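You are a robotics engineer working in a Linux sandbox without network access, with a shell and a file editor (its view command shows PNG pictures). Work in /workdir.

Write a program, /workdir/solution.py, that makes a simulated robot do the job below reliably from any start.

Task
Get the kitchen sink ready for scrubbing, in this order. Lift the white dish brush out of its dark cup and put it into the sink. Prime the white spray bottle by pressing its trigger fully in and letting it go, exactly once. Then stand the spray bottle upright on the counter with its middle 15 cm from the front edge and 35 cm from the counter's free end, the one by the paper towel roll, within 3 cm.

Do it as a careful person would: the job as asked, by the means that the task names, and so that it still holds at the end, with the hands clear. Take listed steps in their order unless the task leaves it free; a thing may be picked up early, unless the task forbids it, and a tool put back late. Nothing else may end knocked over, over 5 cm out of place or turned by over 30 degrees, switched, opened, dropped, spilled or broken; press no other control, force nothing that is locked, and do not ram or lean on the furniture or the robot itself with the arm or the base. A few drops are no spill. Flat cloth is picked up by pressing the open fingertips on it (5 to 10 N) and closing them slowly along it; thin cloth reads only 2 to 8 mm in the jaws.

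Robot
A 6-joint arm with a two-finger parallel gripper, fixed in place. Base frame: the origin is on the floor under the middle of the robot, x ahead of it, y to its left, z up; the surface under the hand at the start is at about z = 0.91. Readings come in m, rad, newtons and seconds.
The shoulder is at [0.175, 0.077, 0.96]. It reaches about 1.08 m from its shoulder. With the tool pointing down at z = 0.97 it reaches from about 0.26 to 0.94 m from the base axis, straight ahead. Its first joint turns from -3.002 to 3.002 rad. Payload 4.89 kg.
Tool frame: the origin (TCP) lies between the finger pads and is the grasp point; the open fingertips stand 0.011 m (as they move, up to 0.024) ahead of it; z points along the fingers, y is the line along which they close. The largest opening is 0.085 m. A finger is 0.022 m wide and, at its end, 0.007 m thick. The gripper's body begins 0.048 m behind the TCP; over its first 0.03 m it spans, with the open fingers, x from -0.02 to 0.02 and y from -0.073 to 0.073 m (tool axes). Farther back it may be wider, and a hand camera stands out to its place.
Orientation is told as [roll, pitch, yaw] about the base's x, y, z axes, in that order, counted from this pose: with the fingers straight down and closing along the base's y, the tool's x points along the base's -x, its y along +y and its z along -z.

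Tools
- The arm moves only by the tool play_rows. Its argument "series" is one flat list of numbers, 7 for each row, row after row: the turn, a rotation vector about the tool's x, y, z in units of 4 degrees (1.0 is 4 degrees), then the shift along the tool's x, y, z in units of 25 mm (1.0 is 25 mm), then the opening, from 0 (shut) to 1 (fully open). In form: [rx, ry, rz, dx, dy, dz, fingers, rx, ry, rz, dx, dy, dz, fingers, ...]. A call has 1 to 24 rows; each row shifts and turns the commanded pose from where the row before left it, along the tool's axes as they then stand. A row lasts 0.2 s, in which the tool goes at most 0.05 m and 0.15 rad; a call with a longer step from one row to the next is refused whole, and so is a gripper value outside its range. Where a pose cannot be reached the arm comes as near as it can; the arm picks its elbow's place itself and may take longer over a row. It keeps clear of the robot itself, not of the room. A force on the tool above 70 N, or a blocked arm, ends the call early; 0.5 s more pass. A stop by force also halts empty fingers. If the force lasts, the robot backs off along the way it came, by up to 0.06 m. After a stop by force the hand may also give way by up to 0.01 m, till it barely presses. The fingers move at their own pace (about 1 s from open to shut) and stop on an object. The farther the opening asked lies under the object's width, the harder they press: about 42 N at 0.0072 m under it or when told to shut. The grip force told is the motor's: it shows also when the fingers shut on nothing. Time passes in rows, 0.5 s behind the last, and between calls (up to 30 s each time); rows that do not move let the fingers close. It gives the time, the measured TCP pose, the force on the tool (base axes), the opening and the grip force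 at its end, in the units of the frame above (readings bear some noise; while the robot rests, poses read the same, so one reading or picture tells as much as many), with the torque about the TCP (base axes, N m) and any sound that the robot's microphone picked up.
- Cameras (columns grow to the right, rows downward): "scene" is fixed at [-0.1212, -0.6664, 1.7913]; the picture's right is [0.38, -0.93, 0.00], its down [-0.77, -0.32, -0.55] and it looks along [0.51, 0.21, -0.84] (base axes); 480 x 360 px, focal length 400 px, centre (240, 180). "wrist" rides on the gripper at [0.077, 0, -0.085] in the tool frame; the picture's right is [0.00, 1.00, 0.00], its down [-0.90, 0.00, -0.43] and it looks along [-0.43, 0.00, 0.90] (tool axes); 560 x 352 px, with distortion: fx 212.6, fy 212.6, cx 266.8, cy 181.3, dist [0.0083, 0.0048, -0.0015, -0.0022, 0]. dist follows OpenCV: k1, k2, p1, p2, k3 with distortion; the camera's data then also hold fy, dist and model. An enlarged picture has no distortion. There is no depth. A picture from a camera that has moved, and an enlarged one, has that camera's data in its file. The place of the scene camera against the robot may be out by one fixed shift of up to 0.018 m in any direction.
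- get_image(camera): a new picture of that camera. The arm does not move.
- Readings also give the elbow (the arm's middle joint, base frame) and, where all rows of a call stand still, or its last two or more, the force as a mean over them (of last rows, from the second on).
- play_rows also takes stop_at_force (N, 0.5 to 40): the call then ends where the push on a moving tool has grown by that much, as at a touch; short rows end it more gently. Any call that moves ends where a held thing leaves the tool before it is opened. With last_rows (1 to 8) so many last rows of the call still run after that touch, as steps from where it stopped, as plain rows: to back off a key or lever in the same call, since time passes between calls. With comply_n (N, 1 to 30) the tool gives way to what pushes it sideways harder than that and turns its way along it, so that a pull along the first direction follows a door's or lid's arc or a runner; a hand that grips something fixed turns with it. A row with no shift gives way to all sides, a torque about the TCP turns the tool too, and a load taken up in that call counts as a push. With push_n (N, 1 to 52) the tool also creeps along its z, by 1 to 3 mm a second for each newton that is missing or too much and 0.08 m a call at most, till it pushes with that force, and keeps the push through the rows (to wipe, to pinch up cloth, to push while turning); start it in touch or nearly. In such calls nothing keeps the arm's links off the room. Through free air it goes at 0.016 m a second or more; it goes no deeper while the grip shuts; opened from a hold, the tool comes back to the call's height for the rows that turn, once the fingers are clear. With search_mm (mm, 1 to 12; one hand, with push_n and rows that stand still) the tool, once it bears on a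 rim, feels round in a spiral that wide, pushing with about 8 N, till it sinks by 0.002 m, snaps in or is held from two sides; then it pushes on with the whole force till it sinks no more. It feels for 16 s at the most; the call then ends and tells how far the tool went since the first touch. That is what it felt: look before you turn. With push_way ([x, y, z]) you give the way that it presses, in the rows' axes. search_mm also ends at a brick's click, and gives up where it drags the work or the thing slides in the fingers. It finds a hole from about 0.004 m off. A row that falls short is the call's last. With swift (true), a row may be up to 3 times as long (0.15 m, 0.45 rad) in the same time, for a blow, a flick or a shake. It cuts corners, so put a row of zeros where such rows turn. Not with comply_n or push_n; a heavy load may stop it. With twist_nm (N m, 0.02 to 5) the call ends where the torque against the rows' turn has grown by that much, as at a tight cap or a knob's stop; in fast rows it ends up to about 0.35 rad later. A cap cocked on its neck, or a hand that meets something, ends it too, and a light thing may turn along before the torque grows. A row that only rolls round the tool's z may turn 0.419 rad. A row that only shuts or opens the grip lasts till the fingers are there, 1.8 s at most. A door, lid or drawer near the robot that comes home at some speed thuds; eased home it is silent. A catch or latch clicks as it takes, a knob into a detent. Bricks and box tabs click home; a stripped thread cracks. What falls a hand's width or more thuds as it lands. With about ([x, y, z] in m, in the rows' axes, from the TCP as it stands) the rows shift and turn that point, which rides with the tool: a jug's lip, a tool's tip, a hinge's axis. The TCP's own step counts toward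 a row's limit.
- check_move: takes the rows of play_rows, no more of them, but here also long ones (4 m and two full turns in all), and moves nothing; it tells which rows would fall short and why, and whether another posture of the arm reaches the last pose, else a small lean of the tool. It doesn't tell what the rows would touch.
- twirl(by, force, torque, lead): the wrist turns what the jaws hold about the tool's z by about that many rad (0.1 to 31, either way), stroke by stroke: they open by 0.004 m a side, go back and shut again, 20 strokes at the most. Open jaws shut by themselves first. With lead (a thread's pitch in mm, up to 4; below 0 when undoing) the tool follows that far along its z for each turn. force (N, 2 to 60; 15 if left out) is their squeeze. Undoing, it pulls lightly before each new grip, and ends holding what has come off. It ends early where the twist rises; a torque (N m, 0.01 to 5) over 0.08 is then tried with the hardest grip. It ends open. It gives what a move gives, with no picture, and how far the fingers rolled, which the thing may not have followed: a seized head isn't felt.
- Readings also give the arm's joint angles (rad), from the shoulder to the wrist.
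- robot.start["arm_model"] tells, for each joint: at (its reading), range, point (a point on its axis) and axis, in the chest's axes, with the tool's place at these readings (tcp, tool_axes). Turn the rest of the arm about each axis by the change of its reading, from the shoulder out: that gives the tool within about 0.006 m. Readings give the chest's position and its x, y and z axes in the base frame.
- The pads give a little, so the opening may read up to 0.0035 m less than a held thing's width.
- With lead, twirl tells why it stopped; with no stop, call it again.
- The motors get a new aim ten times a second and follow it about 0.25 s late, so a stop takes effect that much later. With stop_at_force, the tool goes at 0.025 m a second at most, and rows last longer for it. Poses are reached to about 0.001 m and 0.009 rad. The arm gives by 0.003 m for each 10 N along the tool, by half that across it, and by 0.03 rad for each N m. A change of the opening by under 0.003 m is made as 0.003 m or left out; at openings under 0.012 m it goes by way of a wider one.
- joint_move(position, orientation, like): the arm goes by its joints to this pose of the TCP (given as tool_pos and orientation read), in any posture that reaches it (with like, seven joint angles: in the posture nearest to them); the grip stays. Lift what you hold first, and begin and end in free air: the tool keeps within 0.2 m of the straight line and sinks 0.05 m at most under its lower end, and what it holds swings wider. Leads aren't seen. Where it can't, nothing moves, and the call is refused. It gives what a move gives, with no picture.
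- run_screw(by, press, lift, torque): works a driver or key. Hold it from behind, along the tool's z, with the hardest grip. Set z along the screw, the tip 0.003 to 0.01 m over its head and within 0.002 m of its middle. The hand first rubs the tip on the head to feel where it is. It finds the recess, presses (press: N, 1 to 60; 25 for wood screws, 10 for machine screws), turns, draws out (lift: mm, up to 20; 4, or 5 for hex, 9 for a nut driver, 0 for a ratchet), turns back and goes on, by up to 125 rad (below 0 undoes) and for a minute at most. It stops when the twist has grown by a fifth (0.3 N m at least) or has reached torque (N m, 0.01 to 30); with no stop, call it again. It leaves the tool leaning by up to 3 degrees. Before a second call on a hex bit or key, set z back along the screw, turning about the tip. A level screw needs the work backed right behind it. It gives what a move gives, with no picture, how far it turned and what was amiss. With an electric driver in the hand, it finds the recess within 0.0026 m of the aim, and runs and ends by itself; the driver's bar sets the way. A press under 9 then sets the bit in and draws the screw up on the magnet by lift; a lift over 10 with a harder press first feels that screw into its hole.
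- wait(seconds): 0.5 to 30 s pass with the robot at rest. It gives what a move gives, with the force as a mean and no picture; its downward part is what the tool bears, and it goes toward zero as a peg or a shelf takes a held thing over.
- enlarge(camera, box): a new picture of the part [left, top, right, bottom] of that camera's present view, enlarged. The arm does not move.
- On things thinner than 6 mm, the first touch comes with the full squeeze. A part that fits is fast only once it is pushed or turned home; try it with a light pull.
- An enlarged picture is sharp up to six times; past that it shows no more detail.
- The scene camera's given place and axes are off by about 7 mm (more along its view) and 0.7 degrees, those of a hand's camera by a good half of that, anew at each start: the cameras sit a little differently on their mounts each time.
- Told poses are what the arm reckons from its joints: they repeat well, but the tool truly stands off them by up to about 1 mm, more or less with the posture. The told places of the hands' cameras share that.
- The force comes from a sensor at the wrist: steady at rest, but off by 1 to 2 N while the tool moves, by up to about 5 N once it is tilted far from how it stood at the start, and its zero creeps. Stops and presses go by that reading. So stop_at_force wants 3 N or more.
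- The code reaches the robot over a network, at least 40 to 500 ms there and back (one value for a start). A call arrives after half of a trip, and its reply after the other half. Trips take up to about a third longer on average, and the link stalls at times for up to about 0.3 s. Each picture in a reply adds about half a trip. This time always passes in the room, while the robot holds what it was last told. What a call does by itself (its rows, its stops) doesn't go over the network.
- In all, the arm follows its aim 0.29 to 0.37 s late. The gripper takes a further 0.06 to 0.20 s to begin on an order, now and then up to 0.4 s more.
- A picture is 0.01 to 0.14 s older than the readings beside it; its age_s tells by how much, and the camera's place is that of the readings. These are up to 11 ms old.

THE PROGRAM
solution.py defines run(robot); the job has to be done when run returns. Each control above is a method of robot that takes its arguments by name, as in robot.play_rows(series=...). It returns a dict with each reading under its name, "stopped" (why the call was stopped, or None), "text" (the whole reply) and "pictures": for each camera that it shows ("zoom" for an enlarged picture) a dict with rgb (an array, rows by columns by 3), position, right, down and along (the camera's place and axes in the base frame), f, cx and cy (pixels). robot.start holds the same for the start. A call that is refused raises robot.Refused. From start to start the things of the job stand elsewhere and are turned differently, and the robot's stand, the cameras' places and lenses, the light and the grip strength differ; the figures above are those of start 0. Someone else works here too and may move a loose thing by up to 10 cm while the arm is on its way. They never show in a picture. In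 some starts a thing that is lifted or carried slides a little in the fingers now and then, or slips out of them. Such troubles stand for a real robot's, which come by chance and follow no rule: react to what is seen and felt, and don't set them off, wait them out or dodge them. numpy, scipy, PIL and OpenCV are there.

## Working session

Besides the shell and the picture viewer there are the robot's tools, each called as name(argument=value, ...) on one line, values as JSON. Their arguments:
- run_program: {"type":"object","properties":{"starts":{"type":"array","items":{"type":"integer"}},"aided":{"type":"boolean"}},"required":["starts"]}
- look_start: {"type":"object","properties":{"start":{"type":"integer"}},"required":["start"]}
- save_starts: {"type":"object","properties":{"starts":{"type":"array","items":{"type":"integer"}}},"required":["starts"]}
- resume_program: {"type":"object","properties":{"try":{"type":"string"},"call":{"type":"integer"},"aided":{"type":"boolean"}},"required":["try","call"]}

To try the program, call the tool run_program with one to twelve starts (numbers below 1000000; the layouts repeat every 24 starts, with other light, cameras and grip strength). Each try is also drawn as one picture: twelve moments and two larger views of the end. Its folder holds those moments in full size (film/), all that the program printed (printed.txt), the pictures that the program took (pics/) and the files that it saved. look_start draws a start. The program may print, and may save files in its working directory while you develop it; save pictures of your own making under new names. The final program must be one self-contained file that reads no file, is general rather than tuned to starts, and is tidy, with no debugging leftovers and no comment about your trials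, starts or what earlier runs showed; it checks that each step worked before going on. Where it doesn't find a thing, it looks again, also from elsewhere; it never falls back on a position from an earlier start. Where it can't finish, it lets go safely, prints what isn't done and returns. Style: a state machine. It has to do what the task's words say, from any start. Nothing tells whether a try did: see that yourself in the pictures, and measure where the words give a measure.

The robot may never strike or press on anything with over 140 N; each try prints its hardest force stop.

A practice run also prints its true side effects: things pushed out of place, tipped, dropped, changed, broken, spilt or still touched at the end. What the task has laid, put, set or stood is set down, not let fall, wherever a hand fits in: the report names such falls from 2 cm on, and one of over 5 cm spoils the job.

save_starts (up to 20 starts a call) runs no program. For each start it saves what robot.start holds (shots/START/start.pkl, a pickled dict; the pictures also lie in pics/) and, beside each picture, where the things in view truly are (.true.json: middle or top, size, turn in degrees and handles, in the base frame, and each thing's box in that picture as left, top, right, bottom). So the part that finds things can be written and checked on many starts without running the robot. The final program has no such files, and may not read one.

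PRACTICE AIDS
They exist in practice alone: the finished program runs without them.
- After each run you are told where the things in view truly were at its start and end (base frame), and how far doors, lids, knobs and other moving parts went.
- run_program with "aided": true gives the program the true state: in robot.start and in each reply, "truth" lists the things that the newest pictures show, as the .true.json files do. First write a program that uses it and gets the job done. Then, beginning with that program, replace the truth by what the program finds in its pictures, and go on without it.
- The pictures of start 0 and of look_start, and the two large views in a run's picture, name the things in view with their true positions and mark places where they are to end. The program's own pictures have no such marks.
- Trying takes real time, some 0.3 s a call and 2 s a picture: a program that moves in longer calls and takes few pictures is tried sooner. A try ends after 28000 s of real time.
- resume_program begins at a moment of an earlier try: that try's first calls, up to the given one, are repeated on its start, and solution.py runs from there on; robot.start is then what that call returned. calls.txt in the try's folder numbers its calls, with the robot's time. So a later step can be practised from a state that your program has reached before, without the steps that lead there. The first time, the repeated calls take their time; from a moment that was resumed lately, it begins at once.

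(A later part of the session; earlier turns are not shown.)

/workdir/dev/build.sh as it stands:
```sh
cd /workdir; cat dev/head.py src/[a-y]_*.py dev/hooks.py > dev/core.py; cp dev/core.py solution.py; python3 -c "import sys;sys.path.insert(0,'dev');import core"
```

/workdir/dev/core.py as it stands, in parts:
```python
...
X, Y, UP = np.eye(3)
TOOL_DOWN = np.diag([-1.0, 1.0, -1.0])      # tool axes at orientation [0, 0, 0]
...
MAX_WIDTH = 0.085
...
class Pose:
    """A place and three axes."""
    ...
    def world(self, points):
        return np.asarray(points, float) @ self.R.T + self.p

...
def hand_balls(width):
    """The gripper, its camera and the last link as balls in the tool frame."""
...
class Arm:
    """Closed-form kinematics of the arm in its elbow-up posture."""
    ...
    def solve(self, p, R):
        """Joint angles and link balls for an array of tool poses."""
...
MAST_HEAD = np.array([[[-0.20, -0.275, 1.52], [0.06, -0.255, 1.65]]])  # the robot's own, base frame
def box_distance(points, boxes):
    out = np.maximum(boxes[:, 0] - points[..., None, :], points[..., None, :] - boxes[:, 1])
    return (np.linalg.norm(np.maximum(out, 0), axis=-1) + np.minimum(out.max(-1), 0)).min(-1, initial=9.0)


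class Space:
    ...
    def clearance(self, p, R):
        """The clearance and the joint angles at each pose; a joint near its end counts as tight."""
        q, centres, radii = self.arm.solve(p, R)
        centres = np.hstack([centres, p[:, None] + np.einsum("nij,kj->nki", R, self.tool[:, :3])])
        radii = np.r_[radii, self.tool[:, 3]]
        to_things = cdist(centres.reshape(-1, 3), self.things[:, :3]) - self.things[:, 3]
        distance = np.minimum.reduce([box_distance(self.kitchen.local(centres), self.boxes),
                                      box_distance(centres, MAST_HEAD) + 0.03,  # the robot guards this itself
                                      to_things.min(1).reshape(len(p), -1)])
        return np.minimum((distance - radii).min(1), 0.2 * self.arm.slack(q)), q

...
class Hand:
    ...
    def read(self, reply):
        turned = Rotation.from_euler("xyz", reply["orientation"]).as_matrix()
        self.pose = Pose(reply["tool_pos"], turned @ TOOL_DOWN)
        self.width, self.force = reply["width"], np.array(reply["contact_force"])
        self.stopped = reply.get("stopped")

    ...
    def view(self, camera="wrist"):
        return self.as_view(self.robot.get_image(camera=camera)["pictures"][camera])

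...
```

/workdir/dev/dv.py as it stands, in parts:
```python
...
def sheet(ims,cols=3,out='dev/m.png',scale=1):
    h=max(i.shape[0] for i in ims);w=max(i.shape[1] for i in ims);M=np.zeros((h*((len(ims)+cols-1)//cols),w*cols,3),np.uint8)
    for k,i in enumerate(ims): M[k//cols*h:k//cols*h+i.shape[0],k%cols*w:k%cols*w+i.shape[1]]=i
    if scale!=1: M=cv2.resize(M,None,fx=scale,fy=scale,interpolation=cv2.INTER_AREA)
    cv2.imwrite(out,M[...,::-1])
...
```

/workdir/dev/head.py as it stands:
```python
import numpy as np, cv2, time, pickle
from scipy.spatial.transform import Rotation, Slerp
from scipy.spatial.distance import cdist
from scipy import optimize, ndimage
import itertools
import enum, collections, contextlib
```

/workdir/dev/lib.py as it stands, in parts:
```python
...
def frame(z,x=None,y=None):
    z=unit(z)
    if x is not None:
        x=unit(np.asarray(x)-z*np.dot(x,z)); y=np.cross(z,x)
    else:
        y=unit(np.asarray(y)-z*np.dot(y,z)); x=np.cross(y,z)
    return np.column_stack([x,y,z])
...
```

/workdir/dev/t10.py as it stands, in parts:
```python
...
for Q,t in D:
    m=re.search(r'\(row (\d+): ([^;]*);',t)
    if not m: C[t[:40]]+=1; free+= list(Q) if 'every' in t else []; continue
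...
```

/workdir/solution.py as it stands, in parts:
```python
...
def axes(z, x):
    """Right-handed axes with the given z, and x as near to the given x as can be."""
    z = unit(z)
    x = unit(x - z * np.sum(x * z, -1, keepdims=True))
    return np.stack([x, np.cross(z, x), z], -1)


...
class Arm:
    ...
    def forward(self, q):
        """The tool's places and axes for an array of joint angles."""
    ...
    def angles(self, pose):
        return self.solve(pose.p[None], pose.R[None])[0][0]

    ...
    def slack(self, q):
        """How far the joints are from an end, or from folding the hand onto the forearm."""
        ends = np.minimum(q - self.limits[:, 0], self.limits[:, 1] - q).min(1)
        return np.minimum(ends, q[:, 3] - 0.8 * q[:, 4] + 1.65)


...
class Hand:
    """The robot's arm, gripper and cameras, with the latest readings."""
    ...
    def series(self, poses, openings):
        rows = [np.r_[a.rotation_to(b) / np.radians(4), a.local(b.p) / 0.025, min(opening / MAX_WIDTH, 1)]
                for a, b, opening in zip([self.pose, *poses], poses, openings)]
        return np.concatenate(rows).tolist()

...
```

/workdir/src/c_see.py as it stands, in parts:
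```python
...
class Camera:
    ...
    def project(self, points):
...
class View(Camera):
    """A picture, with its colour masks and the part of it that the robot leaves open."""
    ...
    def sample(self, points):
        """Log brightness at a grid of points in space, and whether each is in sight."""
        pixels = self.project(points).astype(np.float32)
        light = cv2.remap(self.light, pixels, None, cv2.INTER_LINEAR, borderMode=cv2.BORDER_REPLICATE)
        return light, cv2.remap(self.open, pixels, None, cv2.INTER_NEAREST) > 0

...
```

View /workdir/dev/m.png

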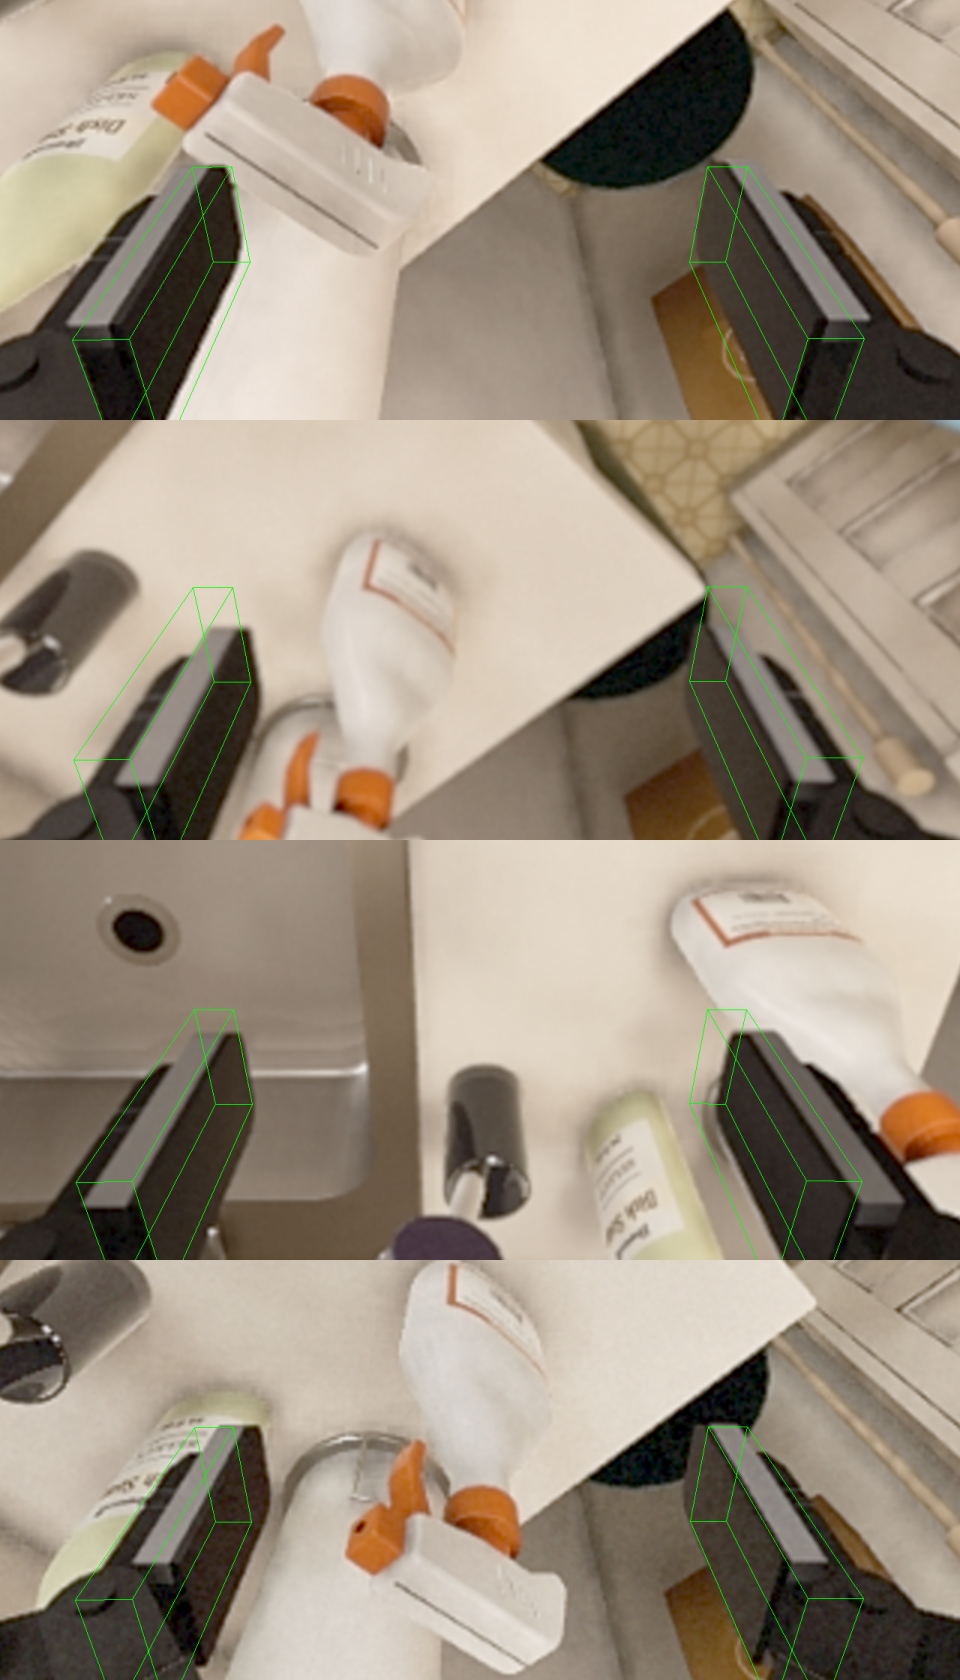

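```bash
cd /workdir && cat >> src/c_see.py <<'E'

# ---------------------------------------------------------------- the hand camera's true place

def pad_edges(side):
    """The edges of an open finger's pad that the hand camera sees, in the tool frame."""
    inner, outer, half, tip, root = side * MAX_WIDTH / 2, side * 0.0495, 0.011, 0.011, -0.0265
    lines = [((half, inner, root), (half, inner, tip), side * Y + X),  # round its lit flank
             ((half, outer, root), (half, outer, -0.005), -side * Y),
             ((half, inner, root), (half, outer, root), UP),
             ((half, inner, tip), (-half, inner, tip), UP),            # round its dark face
             ((-half, inner, tip), (-half, inner, root), -X)]
    return np.vstack([np.c_[np.linspace(a, b, 10)[1:-1], np.tile(bright, (8, 1))] for a, b, bright in lines])


def mount_error(view, tool):
    """How far the hand camera sits from its told place, in the tool frame; the fingers must be open."""
    edges = np.vstack([pad_edges(-1), pad_edges(1)])
    grid = np.array(list(itertools.product(np.arange(-8, 9), repeat=3)))
    error = np.zeros(3)
    for step, spread in ((0.002, 0.0018), (0.0003, 0.001)):
        errors = error + step * grid
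        light = [view.sample(tool.world(edges[:, :3] + offset * edges[:, 3:] - errors[:, None]))[0]
                 for offset in (spread, -spread)]
        contrast = np.tanh((light[0] - light[1]) / 0.8).mean(1)
        error = errors[contrast.argmax()]
    return error, contrast.max()

E
sh dev/build.sh; cat > dev/fing.py <<'E'
from dv import *
ims=[];E=[]
for s in range(24):
    st=pickle.load(open(f'shots/{s}/start.pkl','rb'));c=st['pictures']['wrist']
    tool=Pose(st['tool_pos'],Rotation.from_euler('xyz',st['orientation']).as_matrix()@TOOL_DOWN)
    cam=View(c,[]);t=time.time();e,sc=mount_error(cam,tool);E.append(e);print(s,np.round(e*1000,1),round(sc,2),round(time.time()-t,2),end=' | ')
    im=(255*(c['rgb']/255.)**0.55).astype(np.uint8)
    S=3;im=cv2.resize(im,None,fx=S,fy=S,interpolation=cv2.INTER_CUBIC)
    for side in(-1,1):
        P=np.array([(x,side*y,z) for x in(-.011,.011) for y in(.0425,.0495) for z in(.011,-.0265)])-e
        uv=((cam.project(tool.world(P))+0.5)*S-0.5).astype(int)
        for i,j in itertools.combinations(range(8),2):
            if bin(i^j).count('1')==1 and (i&4 and j&4 or not(i&2 or j&2)): cv2.line(im,tuple(uv[i]),tuple(uv[j]),(0,255,0),1)
    ims.append(np.hstack([im[195*S:315*S,115*S:215*S],im[195*S:315*S,320*S:420*S]]))
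print(np.mean(E,0)*1000,np.std(E,0)*1000)
sheet(ims,4,scale=0.6)
E
python3 dev/fing.py
```

```text
0 [-4.3  0.   1.4] 0.8 0.2 | 1 [ 0.6 -0.3 -2.9] 0.85 0.17 | 2 [ 7.7 -0.9 -2.3] 0.71 0.15 | 3 [ 2.   2.6 -0.3] 0.83 0.16 | 4 [ 2.5  1.7 -1.4] 0.79 0.16 | 5 [-1.7 -2.9  5.1] 0.86 0.17 | 6 [ 2.8 -4.3 -5.7] 0.83 0.18 | 7 [-2.9  1.4  2. ] 0.78 0.15 | 8 [-4.3  6.  11.1] 0.87 0.16 | 9 [-1.2 -2.   1.7] 0.82 0.16 | 10 [ 4.   1.4 -9.2] 0.91 0.17 | 11 [ 2.5 -1.4 -7.7] 0.72 0.16 | 12 [-5.4  1.4  1.7] 0.87 0.17 | 13 [-1.2  4.9  4.9] 0.87 0.17 | 14 [-2.  -1.4 -1.5] 0.85 0.17 | 15 [-2.6  1.1 -0.3] 0.77 0.14 | 16 [ 6.3 -1.4 -6. ] 0.87 0.13 | 17 [-0.9 -3.1 -4.3] 0.84 0.13 | 18 [-6.9 -2.   1.2] 0.91 0.13 | 19 [ 2.2 -0.9 -2. ] 0.87 0.13 | 20 [-0.9 -3.1 -2.6] 0.86 0.14 | 21 [-2.1  3.1  3.8] 0.82 0.13 | 22 [-2.6 -2.3  0.3] 0.86 0.14 | 23 [-5.2 -0.3  4.3] 0.8 0.14 | [-0.56666667 -0.1125     -0.3625    ] [3.62476053 2.52608269 4.45363265]
```

View /workdir/dev/m.png

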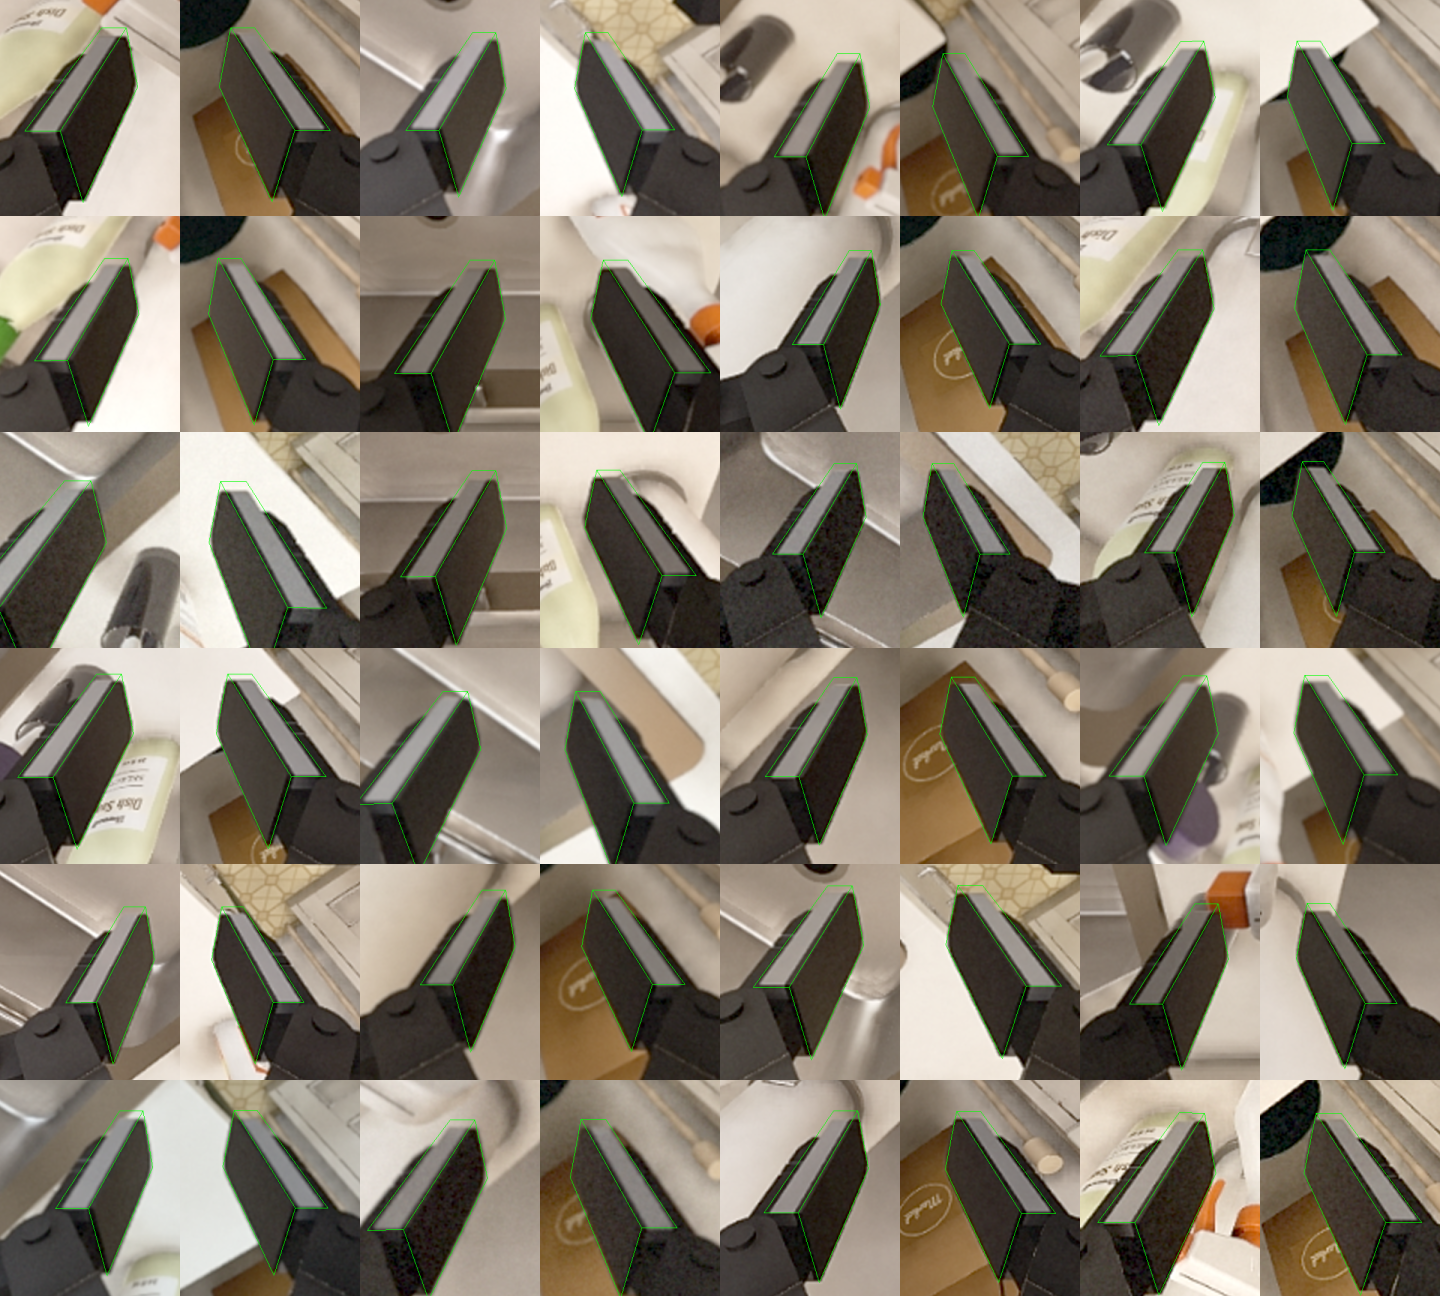

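```bash
cd /workdir && cat > dev/fing2.py <<'E'
from dv import *
import core
D=[]
for s in range(0,24,2):
    st=pickle.load(open(f'shots/{s}/start.pkl','rb'));c=st['pictures']['wrist']
    D.append((View(c,[]),Pose(st['tool_pos'],Rotation.from_euler('xyz',st['orientation']).as_matrix()@TOOL_DOWN)))
def mk(inn,out,half,tip,root):
    def pad_edges(side):
        inner,outer=side*inn,side*out
        lines = [((half, inner, root), (half, inner, tip), side * Y + X),((half, outer, root), (half, outer, -0.005), -side * Y),((half, inner, root), (half, outer, root), UP),((half, inner, tip), (-half, inner, tip), UP),((-half, inner, tip), (-half, inner, root), -X)]
        return np.vstack([np.c_[np.linspace(a, b, 10)[1:-1], np.tile(bright, (8, 1))] for a, b, bright in lines])
    core.pad_edges=pad_edges
    r=[core.mount_error(*d) for d in D];return round(np.mean([x[1] for x in r]),3),np.round(np.mean([x[0] for x in r],0)*1000,1)
for p in [(.0425,.0495,.011,.011,-.0265),(.0425,.0495,.011,.0095,-.0265),(.0425,.049,.011,.0095,-.0265),(.0425,.0485,.011,.0095,-.0265),(.0425,.0485,.0105,.0095,-.0265),(.0425,.0485,.0115,.0095,-.0265),(.0425,.0485,.011,.0085,-.0265)]: print(p,mk(*p))
E
python3 dev/fing2.py; grep CHECK runs/019_start2/log.txt | head -3;  grep CHECK runs/019_start1/log.txt | tail -4; ls runs/019_start2/film; head -12 runs/019_start2/calls.txt
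```

```text
(0.0425, 0.0495, 0.011, 0.011, -0.0265) (np.float32(0.845), array([-0.3, -0.4, -1.1]))
(0.0425, 0.0495, 0.011, 0.0095, -0.0265) (np.float32(0.845), array([-0.1, -0.4, -1.7]))
(0.0425, 0.049, 0.011, 0.0095, -0.0265) (np.float32(0.854), array([-0.4, -0.4, -1.4]))
(0.0425, 0.0485, 0.011, 0.0095, -0.0265) (np.float32(0.853), array([-0.5, -0.4, -1.3]))
(0.0425, 0.0485, 0.0105, 0.0095, -0.0265) (np.float32(0.845), array([-0.7, -0.4, -1.6]))
(0.0425, 0.0485, 0.0115, 0.0095, -0.0265) (np.float32(0.844), array([-0.5, -0.4, -1. ]))
(0.0425, 0.0485, 0.011, 0.0085, -0.0265) (np.float32(0.824), array([-0.4, -0.4, -1.6]))
CHECK would fall short: row 18, 21, 24 (row 18: the arm would meet the robot's body; short by 0. [-1.71, -0.56, 1.72, 1.61, 1.46, -2.18]
CHECK would fall short: row 15, 16, 18, 19, 20 (row 15: the arm would meet the robot's body; sho [-1.71, -0.56, 1.72, 1.61, 1.46, -2.18]
CHECK would fall short: row 18, 19, 20, 22, 23, 24 (row 18: the arm would meet the robot's body; [-1.71, -0.56, 1.72, 1.61, 1.46, -2.18]
CHECK would fall short: row 6, 7, 8, 9, 10, 11, 12, 13, 14, 15, 16, 17, 18, 19, 20, 21, 22, 23,  [-1.63, -0.94, 2.18, 1.76, 0.99, 0.26]
CHECK would fall short: row 6, 7, 8, 9, 10, 11, 12, 13, 14, 15, 16, 17, 18, 19, 20, 21, 22, 23 ( [-1.63, -0.94, 2.18, 1.76, 0.99, 0.26]
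CHECK would fall short: row 6, 7, 8, 9, 10, 11, 12, 13, 14, 15, 16, 17, 18, 19, 20, 21, 22, 23,  [-1.63, -0.94, 2.18, 1.76, 0.99, 0.26]
STATE CHECK_BOTTLE
00_0s.png
01_16s.png
02_28s.png
03_44s.png
04_68s.png
05_86s.png
06_102s.png
07_123s.png
08_141s.png
09_166s.png
10_174s.png
11_194s.png
1 2.6 s check_move
2 4.7 s play_rows
3 5.1 s get_image
4 6.2 s check_move
5 8.7 s play_rows
6 10.9 s check_move
7 12.6 s play_rows
8 13.0 s get_image
9 13.8 s check_move
10 14.4 s check_move
11 14.8 s check_move
12 15.3 s check_move
```

View /workdir/runs/019_start2/film.png

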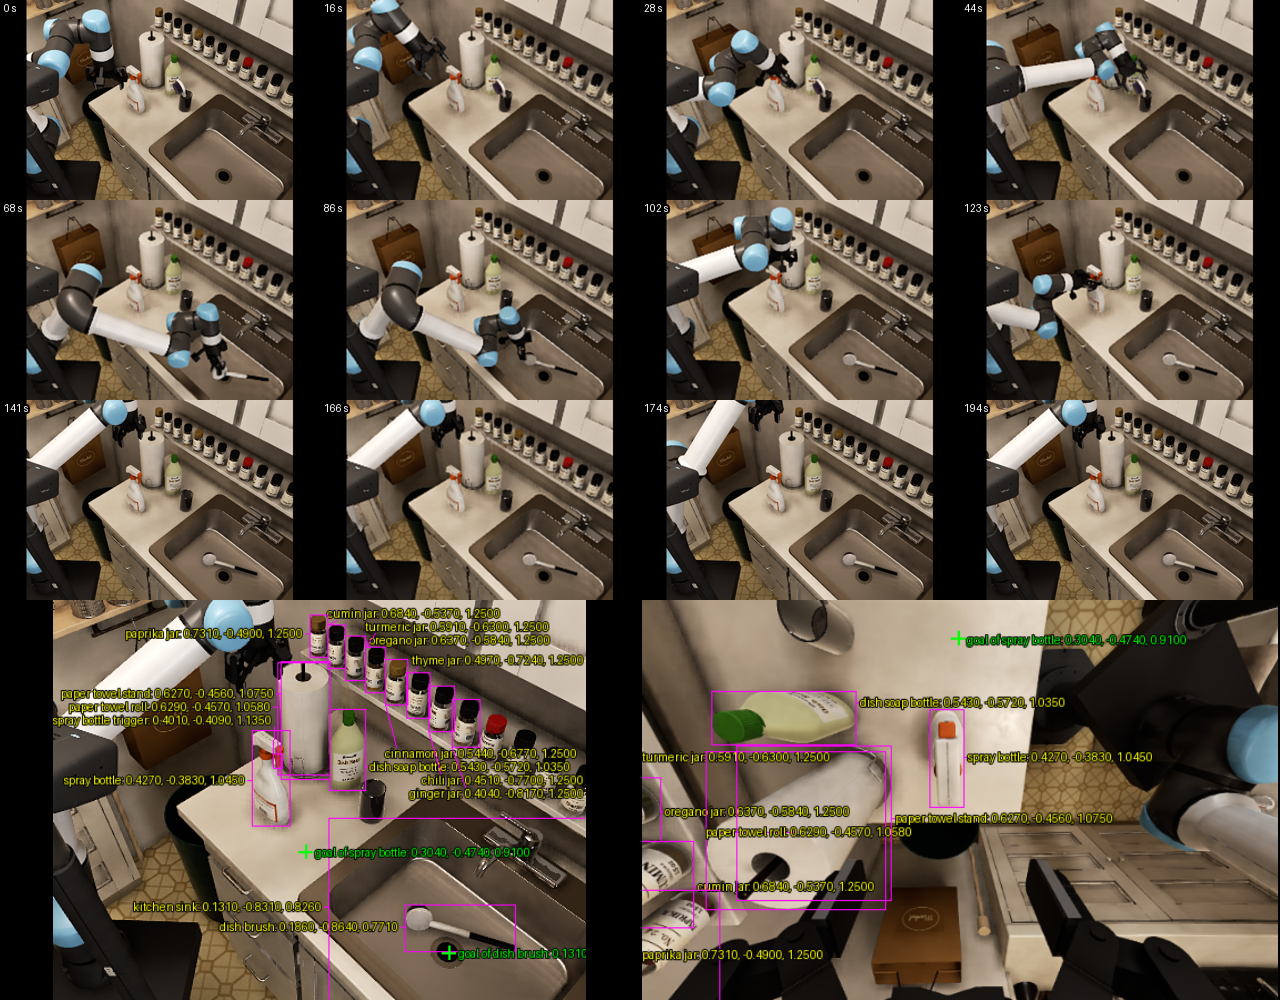

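```bash
cd /workdir && cat > dev/probe_mast.py <<'E'
def run(robot):
    import re
    hand=Hand(robot);arm=hand.arm;rng=np.random.default_rng(1)
    first=arm.angles(hand.pose);data=[]
    n=0
    while n<500:
        p=np.array([rng.uniform(-0.15,0.4),rng.uniform(-0.55,0.05),rng.uniform(1.0,1.7)])
        R=axes(-UP+rng.normal(size=3)*0.6,rng.normal(size=3))
        q=arm.angles(Pose(p,R))
        if arm.slack(q[None])[0]<0.05 or abs(q[5])>2.6: continue
        n+=1
        qs=np.linspace(first,q,25)[1:]
        P,RR=arm.forward(qs)
        try: t=robot.check_move(series=hand.series([Pose(a,b) for a,b in zip(P,RR)],[0.085]*24))['text']
        except robot.Refused as e: continue
        data.append((qs,t))
    pickle.dump(data,open('mast.pkl','wb'))
E
cat dev/head.py src/[a-e]_*.py dev/probe_mast.py > solution.py
```

```text
(no output)
```

run_program(starts=[2], aided=true)

```text
start 2: the program ran to its end; ended at 214 s after 500 calls; force stops 0; side effects: none; picture: runs/020_start2/film.png
truly, at the start (base frame, m): dish brush middle [0.394, -0.613, 1.044], turned -146.0 degrees; kitchen sink middle [0.131, -0.831, 0.826], turned -45.0 degrees; spray bottle trigger middle [0.4, -0.409, 1.135], turned to -0.0 degrees (shut 0.0, open 20.0); spray bottle middle [0.426, -0.383, 1.045], turned 45.0 degrees; kitchen counter top [0.396, -0.382, 0.91], turned -45.0 degrees
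truly, at the end (base frame, m): dish brush middle [0.394, -0.613, 1.044], turned -146.0 degrees; kitchen sink middle [0.131, -0.831, 0.826], turned -45.0 degrees; spray bottle trigger middle [0.4, -0.409, 1.135], turned to -0.0 degrees (shut 0.0, open 20.0); spray bottle middle [0.426, -0.383, 1.045], turned 45.0 degrees; kitchen counter top [0.396, -0.382, 0.91], turned -45.0 degrees
truly, parts that move: spray bottle trigger turns from 0 (shut) to 20 (open) degrees: -0 at the start, -0 to -0 on the way, -0 at the end
```

```bash
cd /workdir && sh dev/build.sh; cat > dev/mastfit.py <<'E'
from dv import *
import re,collections
st=pickle.load(open('shots/2/start.pkl','rb'));arm=Arm(st)
D=pickle.load(open('runs/020_start2/mast.pkl','rb'))
ok=[];bad=[];why=collections.Counter()
for qs,t in D:
    m=re.search(r'\(row (\d+): ([^;]*);',t)
    if not m: ok+=list(qs);why['ok']+=1;continue
    r=int(m.group(1));why[m.group(2)]+=1
    ok+=list(qs[:r-1])
    if 'body' in m.group(2): bad.append(qs[r-1])
print(why)
ok=np.array(ok);bad=np.array(bad)
def balls(q):
    p,R=arm.forward(q);_,c,r=arm.solve(p,R);t=hand_balls(0.085)
    return np.hstack([c,p[:,None]+np.einsum('nij,kj->nki',R,t[:,:3])]),np.r_[r,t[:,3]]
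co,r=balls(ok);cb,_=balls(bad)
def dist(c,B): return (box_distance(c,B)-r).min(1)
print('old',np.percentile(dist(co,MAST_HEAD),[0,1,5]),np.percentile(dist(cb,MAST_HEAD),[0,5,25,50,75,95,100]))
import matplotlib;matplotlib.use('Agg');import matplotlib.pyplot as plt
f,ax=plt.subplots(2,4,figsize=(16,8))
g=np.mgrid[-0.4:0.3:0.01,-0.55:0.15:0.01]
from scipy.spatial import cKDTree
trees=[cKDTree(co[:,k]) for k in range(len(r))]
for a,z in zip(ax.ravel(),(1.1,1.25,1.4,1.5,1.55,1.6,1.65,1.75)):
    P=np.c_[g[0].ravel(),g[1].ravel(),np.full(g[0].size,z)]
    d=np.min([t.query(P)[0]-rr for t,rr in zip(trees,r)],0).reshape(g[0].shape)
    a.pcolormesh(g[0],g[1],d,vmin=-0.03,vmax=0.1);a.contour(g[0],g[1],d,[0,0.02],colors='w');a.set_title(z);a.set_aspect(1)
plt.tight_layout();plt.savefig('dev/m.png',dpi=80)
pickle.dump((co,cb,r,ok,bad),open('dev/mast.pkl','wb'))
E
python3 dev/mastfit.py
```

```text
Counter({'ok': 370, "the arm would meet the robot's body": 130})
old [-0.05337883 -0.04067139 -0.02971607] [-0.05395239 -0.04399719 -0.01808577 -0.00489592  0.02354639  0.18070148
  0.22481385]Traceback (most recent call last):
  File "/workdir/dev/mastfit.py", line 20, in <module>
    import matplotlib;matplotlib.use('Agg');import matplotlib.pyplot as plt
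    ^^^^^^^^^^^^^^^^^
ModuleNotFoundError: No module named 'matplotlib'
```

```bash
cd /workdir && python3 - <<'E'
s=open('dev/mastfit.py').read()
s=s[:s.index('import matplotlib')]+'''
g=np.mgrid[-0.4:0.3:0.01,-0.55:0.15:0.01]
from scipy.spatial import cKDTree
trees=[cKDTree(co[:,k]) for k in range(len(r))]
ims=[]
for z in (1.1,1.25,1.4,1.48,1.54,1.6,1.66,1.75):
    P=np.c_[g[0].ravel(),g[1].ravel(),np.full(g[0].size,z)]
    d=np.min([t.query(P)[0]-rr for t,rr in zip(trees,r)],0).reshape(g[0].shape)
    im=cv2.applyColorMap(np.clip((d+0.03)/0.13*255,0,255).astype(np.uint8),cv2.COLORMAP_JET)[...,::-1]
    im=cv2.resize(np.ascontiguousarray(im),None,fx=5,fy=5,interpolation=cv2.INTER_NEAREST)
    for k in range(0,70,10):
        cv2.line(im,(k*5,0),(k*5,350),(255,255,255));cv2.line(im,(0,k*5),(350,k*5),(255,255,255))
        cv2.putText(im,'y%.2f'%(-0.55+k/100),(k*5,345),0,0.35,(255,255,255));cv2.putText(im,'x%.1f'%(-0.4+k/100),(0,k*5+10),0,0.35,(255,255,255))
    cv2.putText(im,str(z),(150,30),0,0.8,(255,255,255),2);ims.append(im)
sheet(ims,4)
pickle.dump((co,cb,r,ok,bad),open('dev/mast.pkl','wb'))
'''
open('dev/mastfit.py','w').write(s)
E
python3 dev/mastfit.py
```

```text
Counter({'ok': 370, "the arm would meet the robot's body": 130})
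old [-0.05337883 -0.04067139 -0.02971607] [-0.05395239 -0.04399719 -0.01808577 -0.00489592  0.02354639  0.18070148
  0.22481385]
```

View /workdir/dev/m.png

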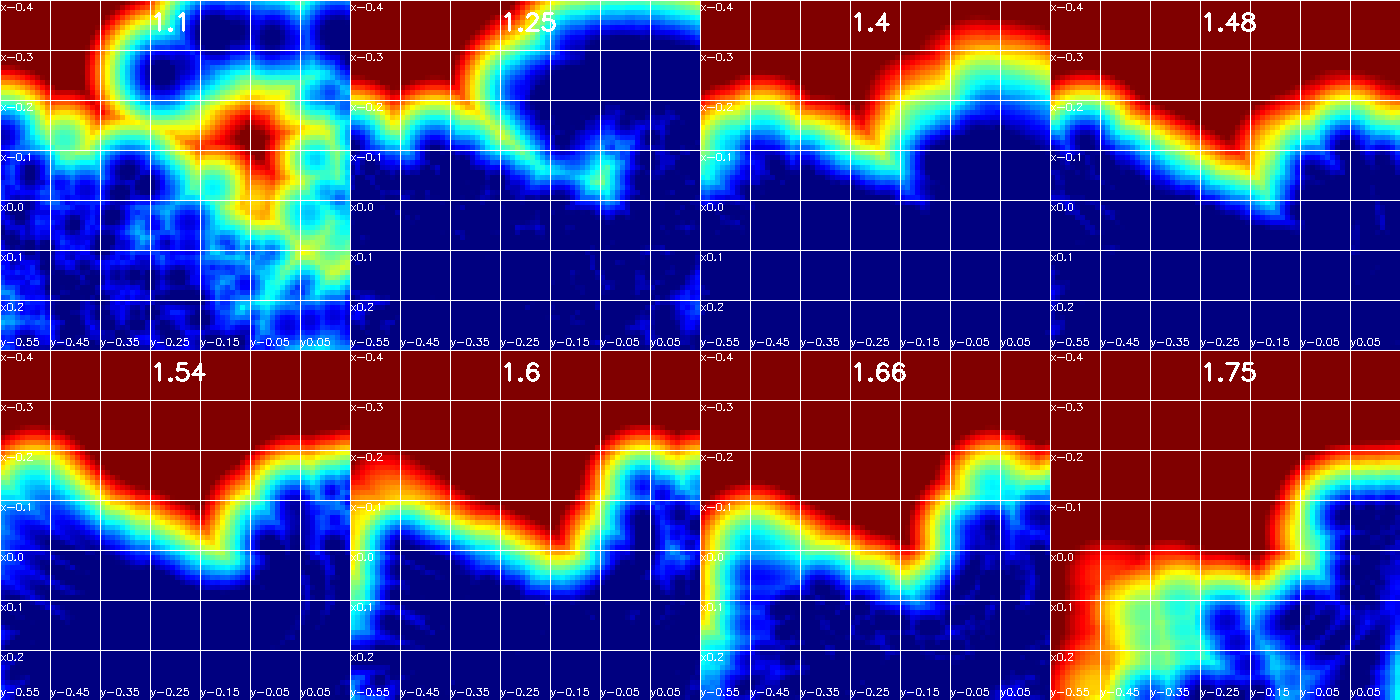

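```bash
cd /workdir && cat > dev/mastfit2.py <<'E'
from dv import *
co,cb,r,ok,bad=pickle.load(open('dev/mast.pkl','rb'))
co=co[:,:16];cb=cb[:,:16];r=r[:16]
near=(co[:,:,0].min(1)<0.12);co=co[near][::2];ok=ok[near][::2]
def seg(c,x):
    a,b=x[:3],x[3:6];t=np.clip((c-a)@(b-a)/((b-a)@(b-a)),0,1)
    return (np.linalg.norm(c-a-t[...,None]*(b-a),axis=-1)-x[6]-r)
def box(c,x): return box_distance(c,np.array([[x[:3],x[3:6]]]))-r
rng=np.random.default_rng(0)
for f,x0 in((seg,[-0.02,-0.2,1.58,-0.12,-0.2,1.3,0.04]),(box,[-0.2,-0.25,1.5,0.0,-0.15,1.65])):
  best=None
  for k in range(4):
    L=lambda x:np.sum(np.clip(-f(co,x).min(1),0,0.05))*1+np.sum(np.clip(f(cb,x).min(1),0,0.05))
    o=optimize.minimize(L,np.array(x0)+rng.normal(size=len(x0))*0.03,method='Nelder-Mead',options=dict(maxfev=700,initial_simplex=np.array(x0)+rng.normal(size=(len(x0)+1,len(x0)))*0.05))
    if best is None or o.fun<best.fun: best=o
  x=best.x;d=f(cb,x)
  print(f.__name__,np.round(x,3),best.fun,np.round(np.percentile(f(co,x).min(1),[0,1,5]),3),np.round(np.percentile(d.min(1),[0,5,25,50,75,85,95,100]),3),np.bincount(d.argmin(1)))
  print(np.round(bad[d.min(1)>0.02],2)[:20])
E
python3 dev/mastfit2.py
```

```text
seg [ 0.061 -0.19   1.621 -0.085 -0.148  1.336  0.012] 0.39040905014566685 [-0.015  0.001  0.008] [-0.04  -0.02  -0.005 -0.002  0.001  0.003  0.005  0.121] [ 0  0  0 66  0  0  0  2  2  2  3  3 14 21 13  4]
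[[-1.6  -0.2   2.15  3.3   2.61  1.26]
 [-0.78  0.09  0.8   1.65  2.69 -1.56]
 [-1.33  0.01  1.15  0.83  2.69  1.42]
 [-1.55 -0.2   2.19  0.68  1.7   0.94]]
box [-0.296 -0.178  1.524  0.033 -0.056  1.559] 1.3209912996385693 [-0.009  0.001  0.007] [-0.014 -0.01  -0.004 -0.001  0.008  0.029  0.101  0.145] [ 0  0  0 38  0  0  0  2  3  6  4  6 24 41  3  3]
[[ 0.61 -0.45  1.81  0.43  1.38 -1.52]
 [-1.73 -0.2   1.5   1.51  1.59 -1.71]
 [ 0.66 -1.11  2.05  0.6   1.44 -0.51]
 [-1.6  -0.2   2.15  3.3   2.61  1.26]
 [ 1.56 -0.17  1.21  0.25  1.63  1.32]
 [ 0.65 -0.4   1.62  0.8   1.61  0.23]
 [ 0.66 -0.96  1.89  1.03  2.08 -1.42]
 [ 2.25  0.06  2.06  0.88  1.35 -1.08]
 [ 0.65 -0.47  1.52  0.67  1.69 -0.95]
 [-0.78  0.09  0.8   1.65  2.69 -1.56]
 [ 0.66 -0.47  1.96  1.14  1.66 -1.49]
 [ 0.74 -1.22  2.09  0.72  1.52 -1.47]
 [ 0.62 -0.55  1.79  0.8   1.35 -0.15]
 [ 0.65 -0.39  1.47  0.61  1.3  -0.53]
 [ 0.98 -0.29  1.67  0.56  1.6  -0.46]
 [-1.33  0.01  1.15  0.83  2.69  1.42]
 [ 0.77 -0.35  1.85  1.1   1.7  -0.63]
 [ 0.66 -0.4   1.79  1.01  1.68 -1.81]
 [ 0.55 -0.74  1.64  0.14  1.66  1.02]
 [-1.55 -0.2   2.19  0.68  1.7   0.94]]
```

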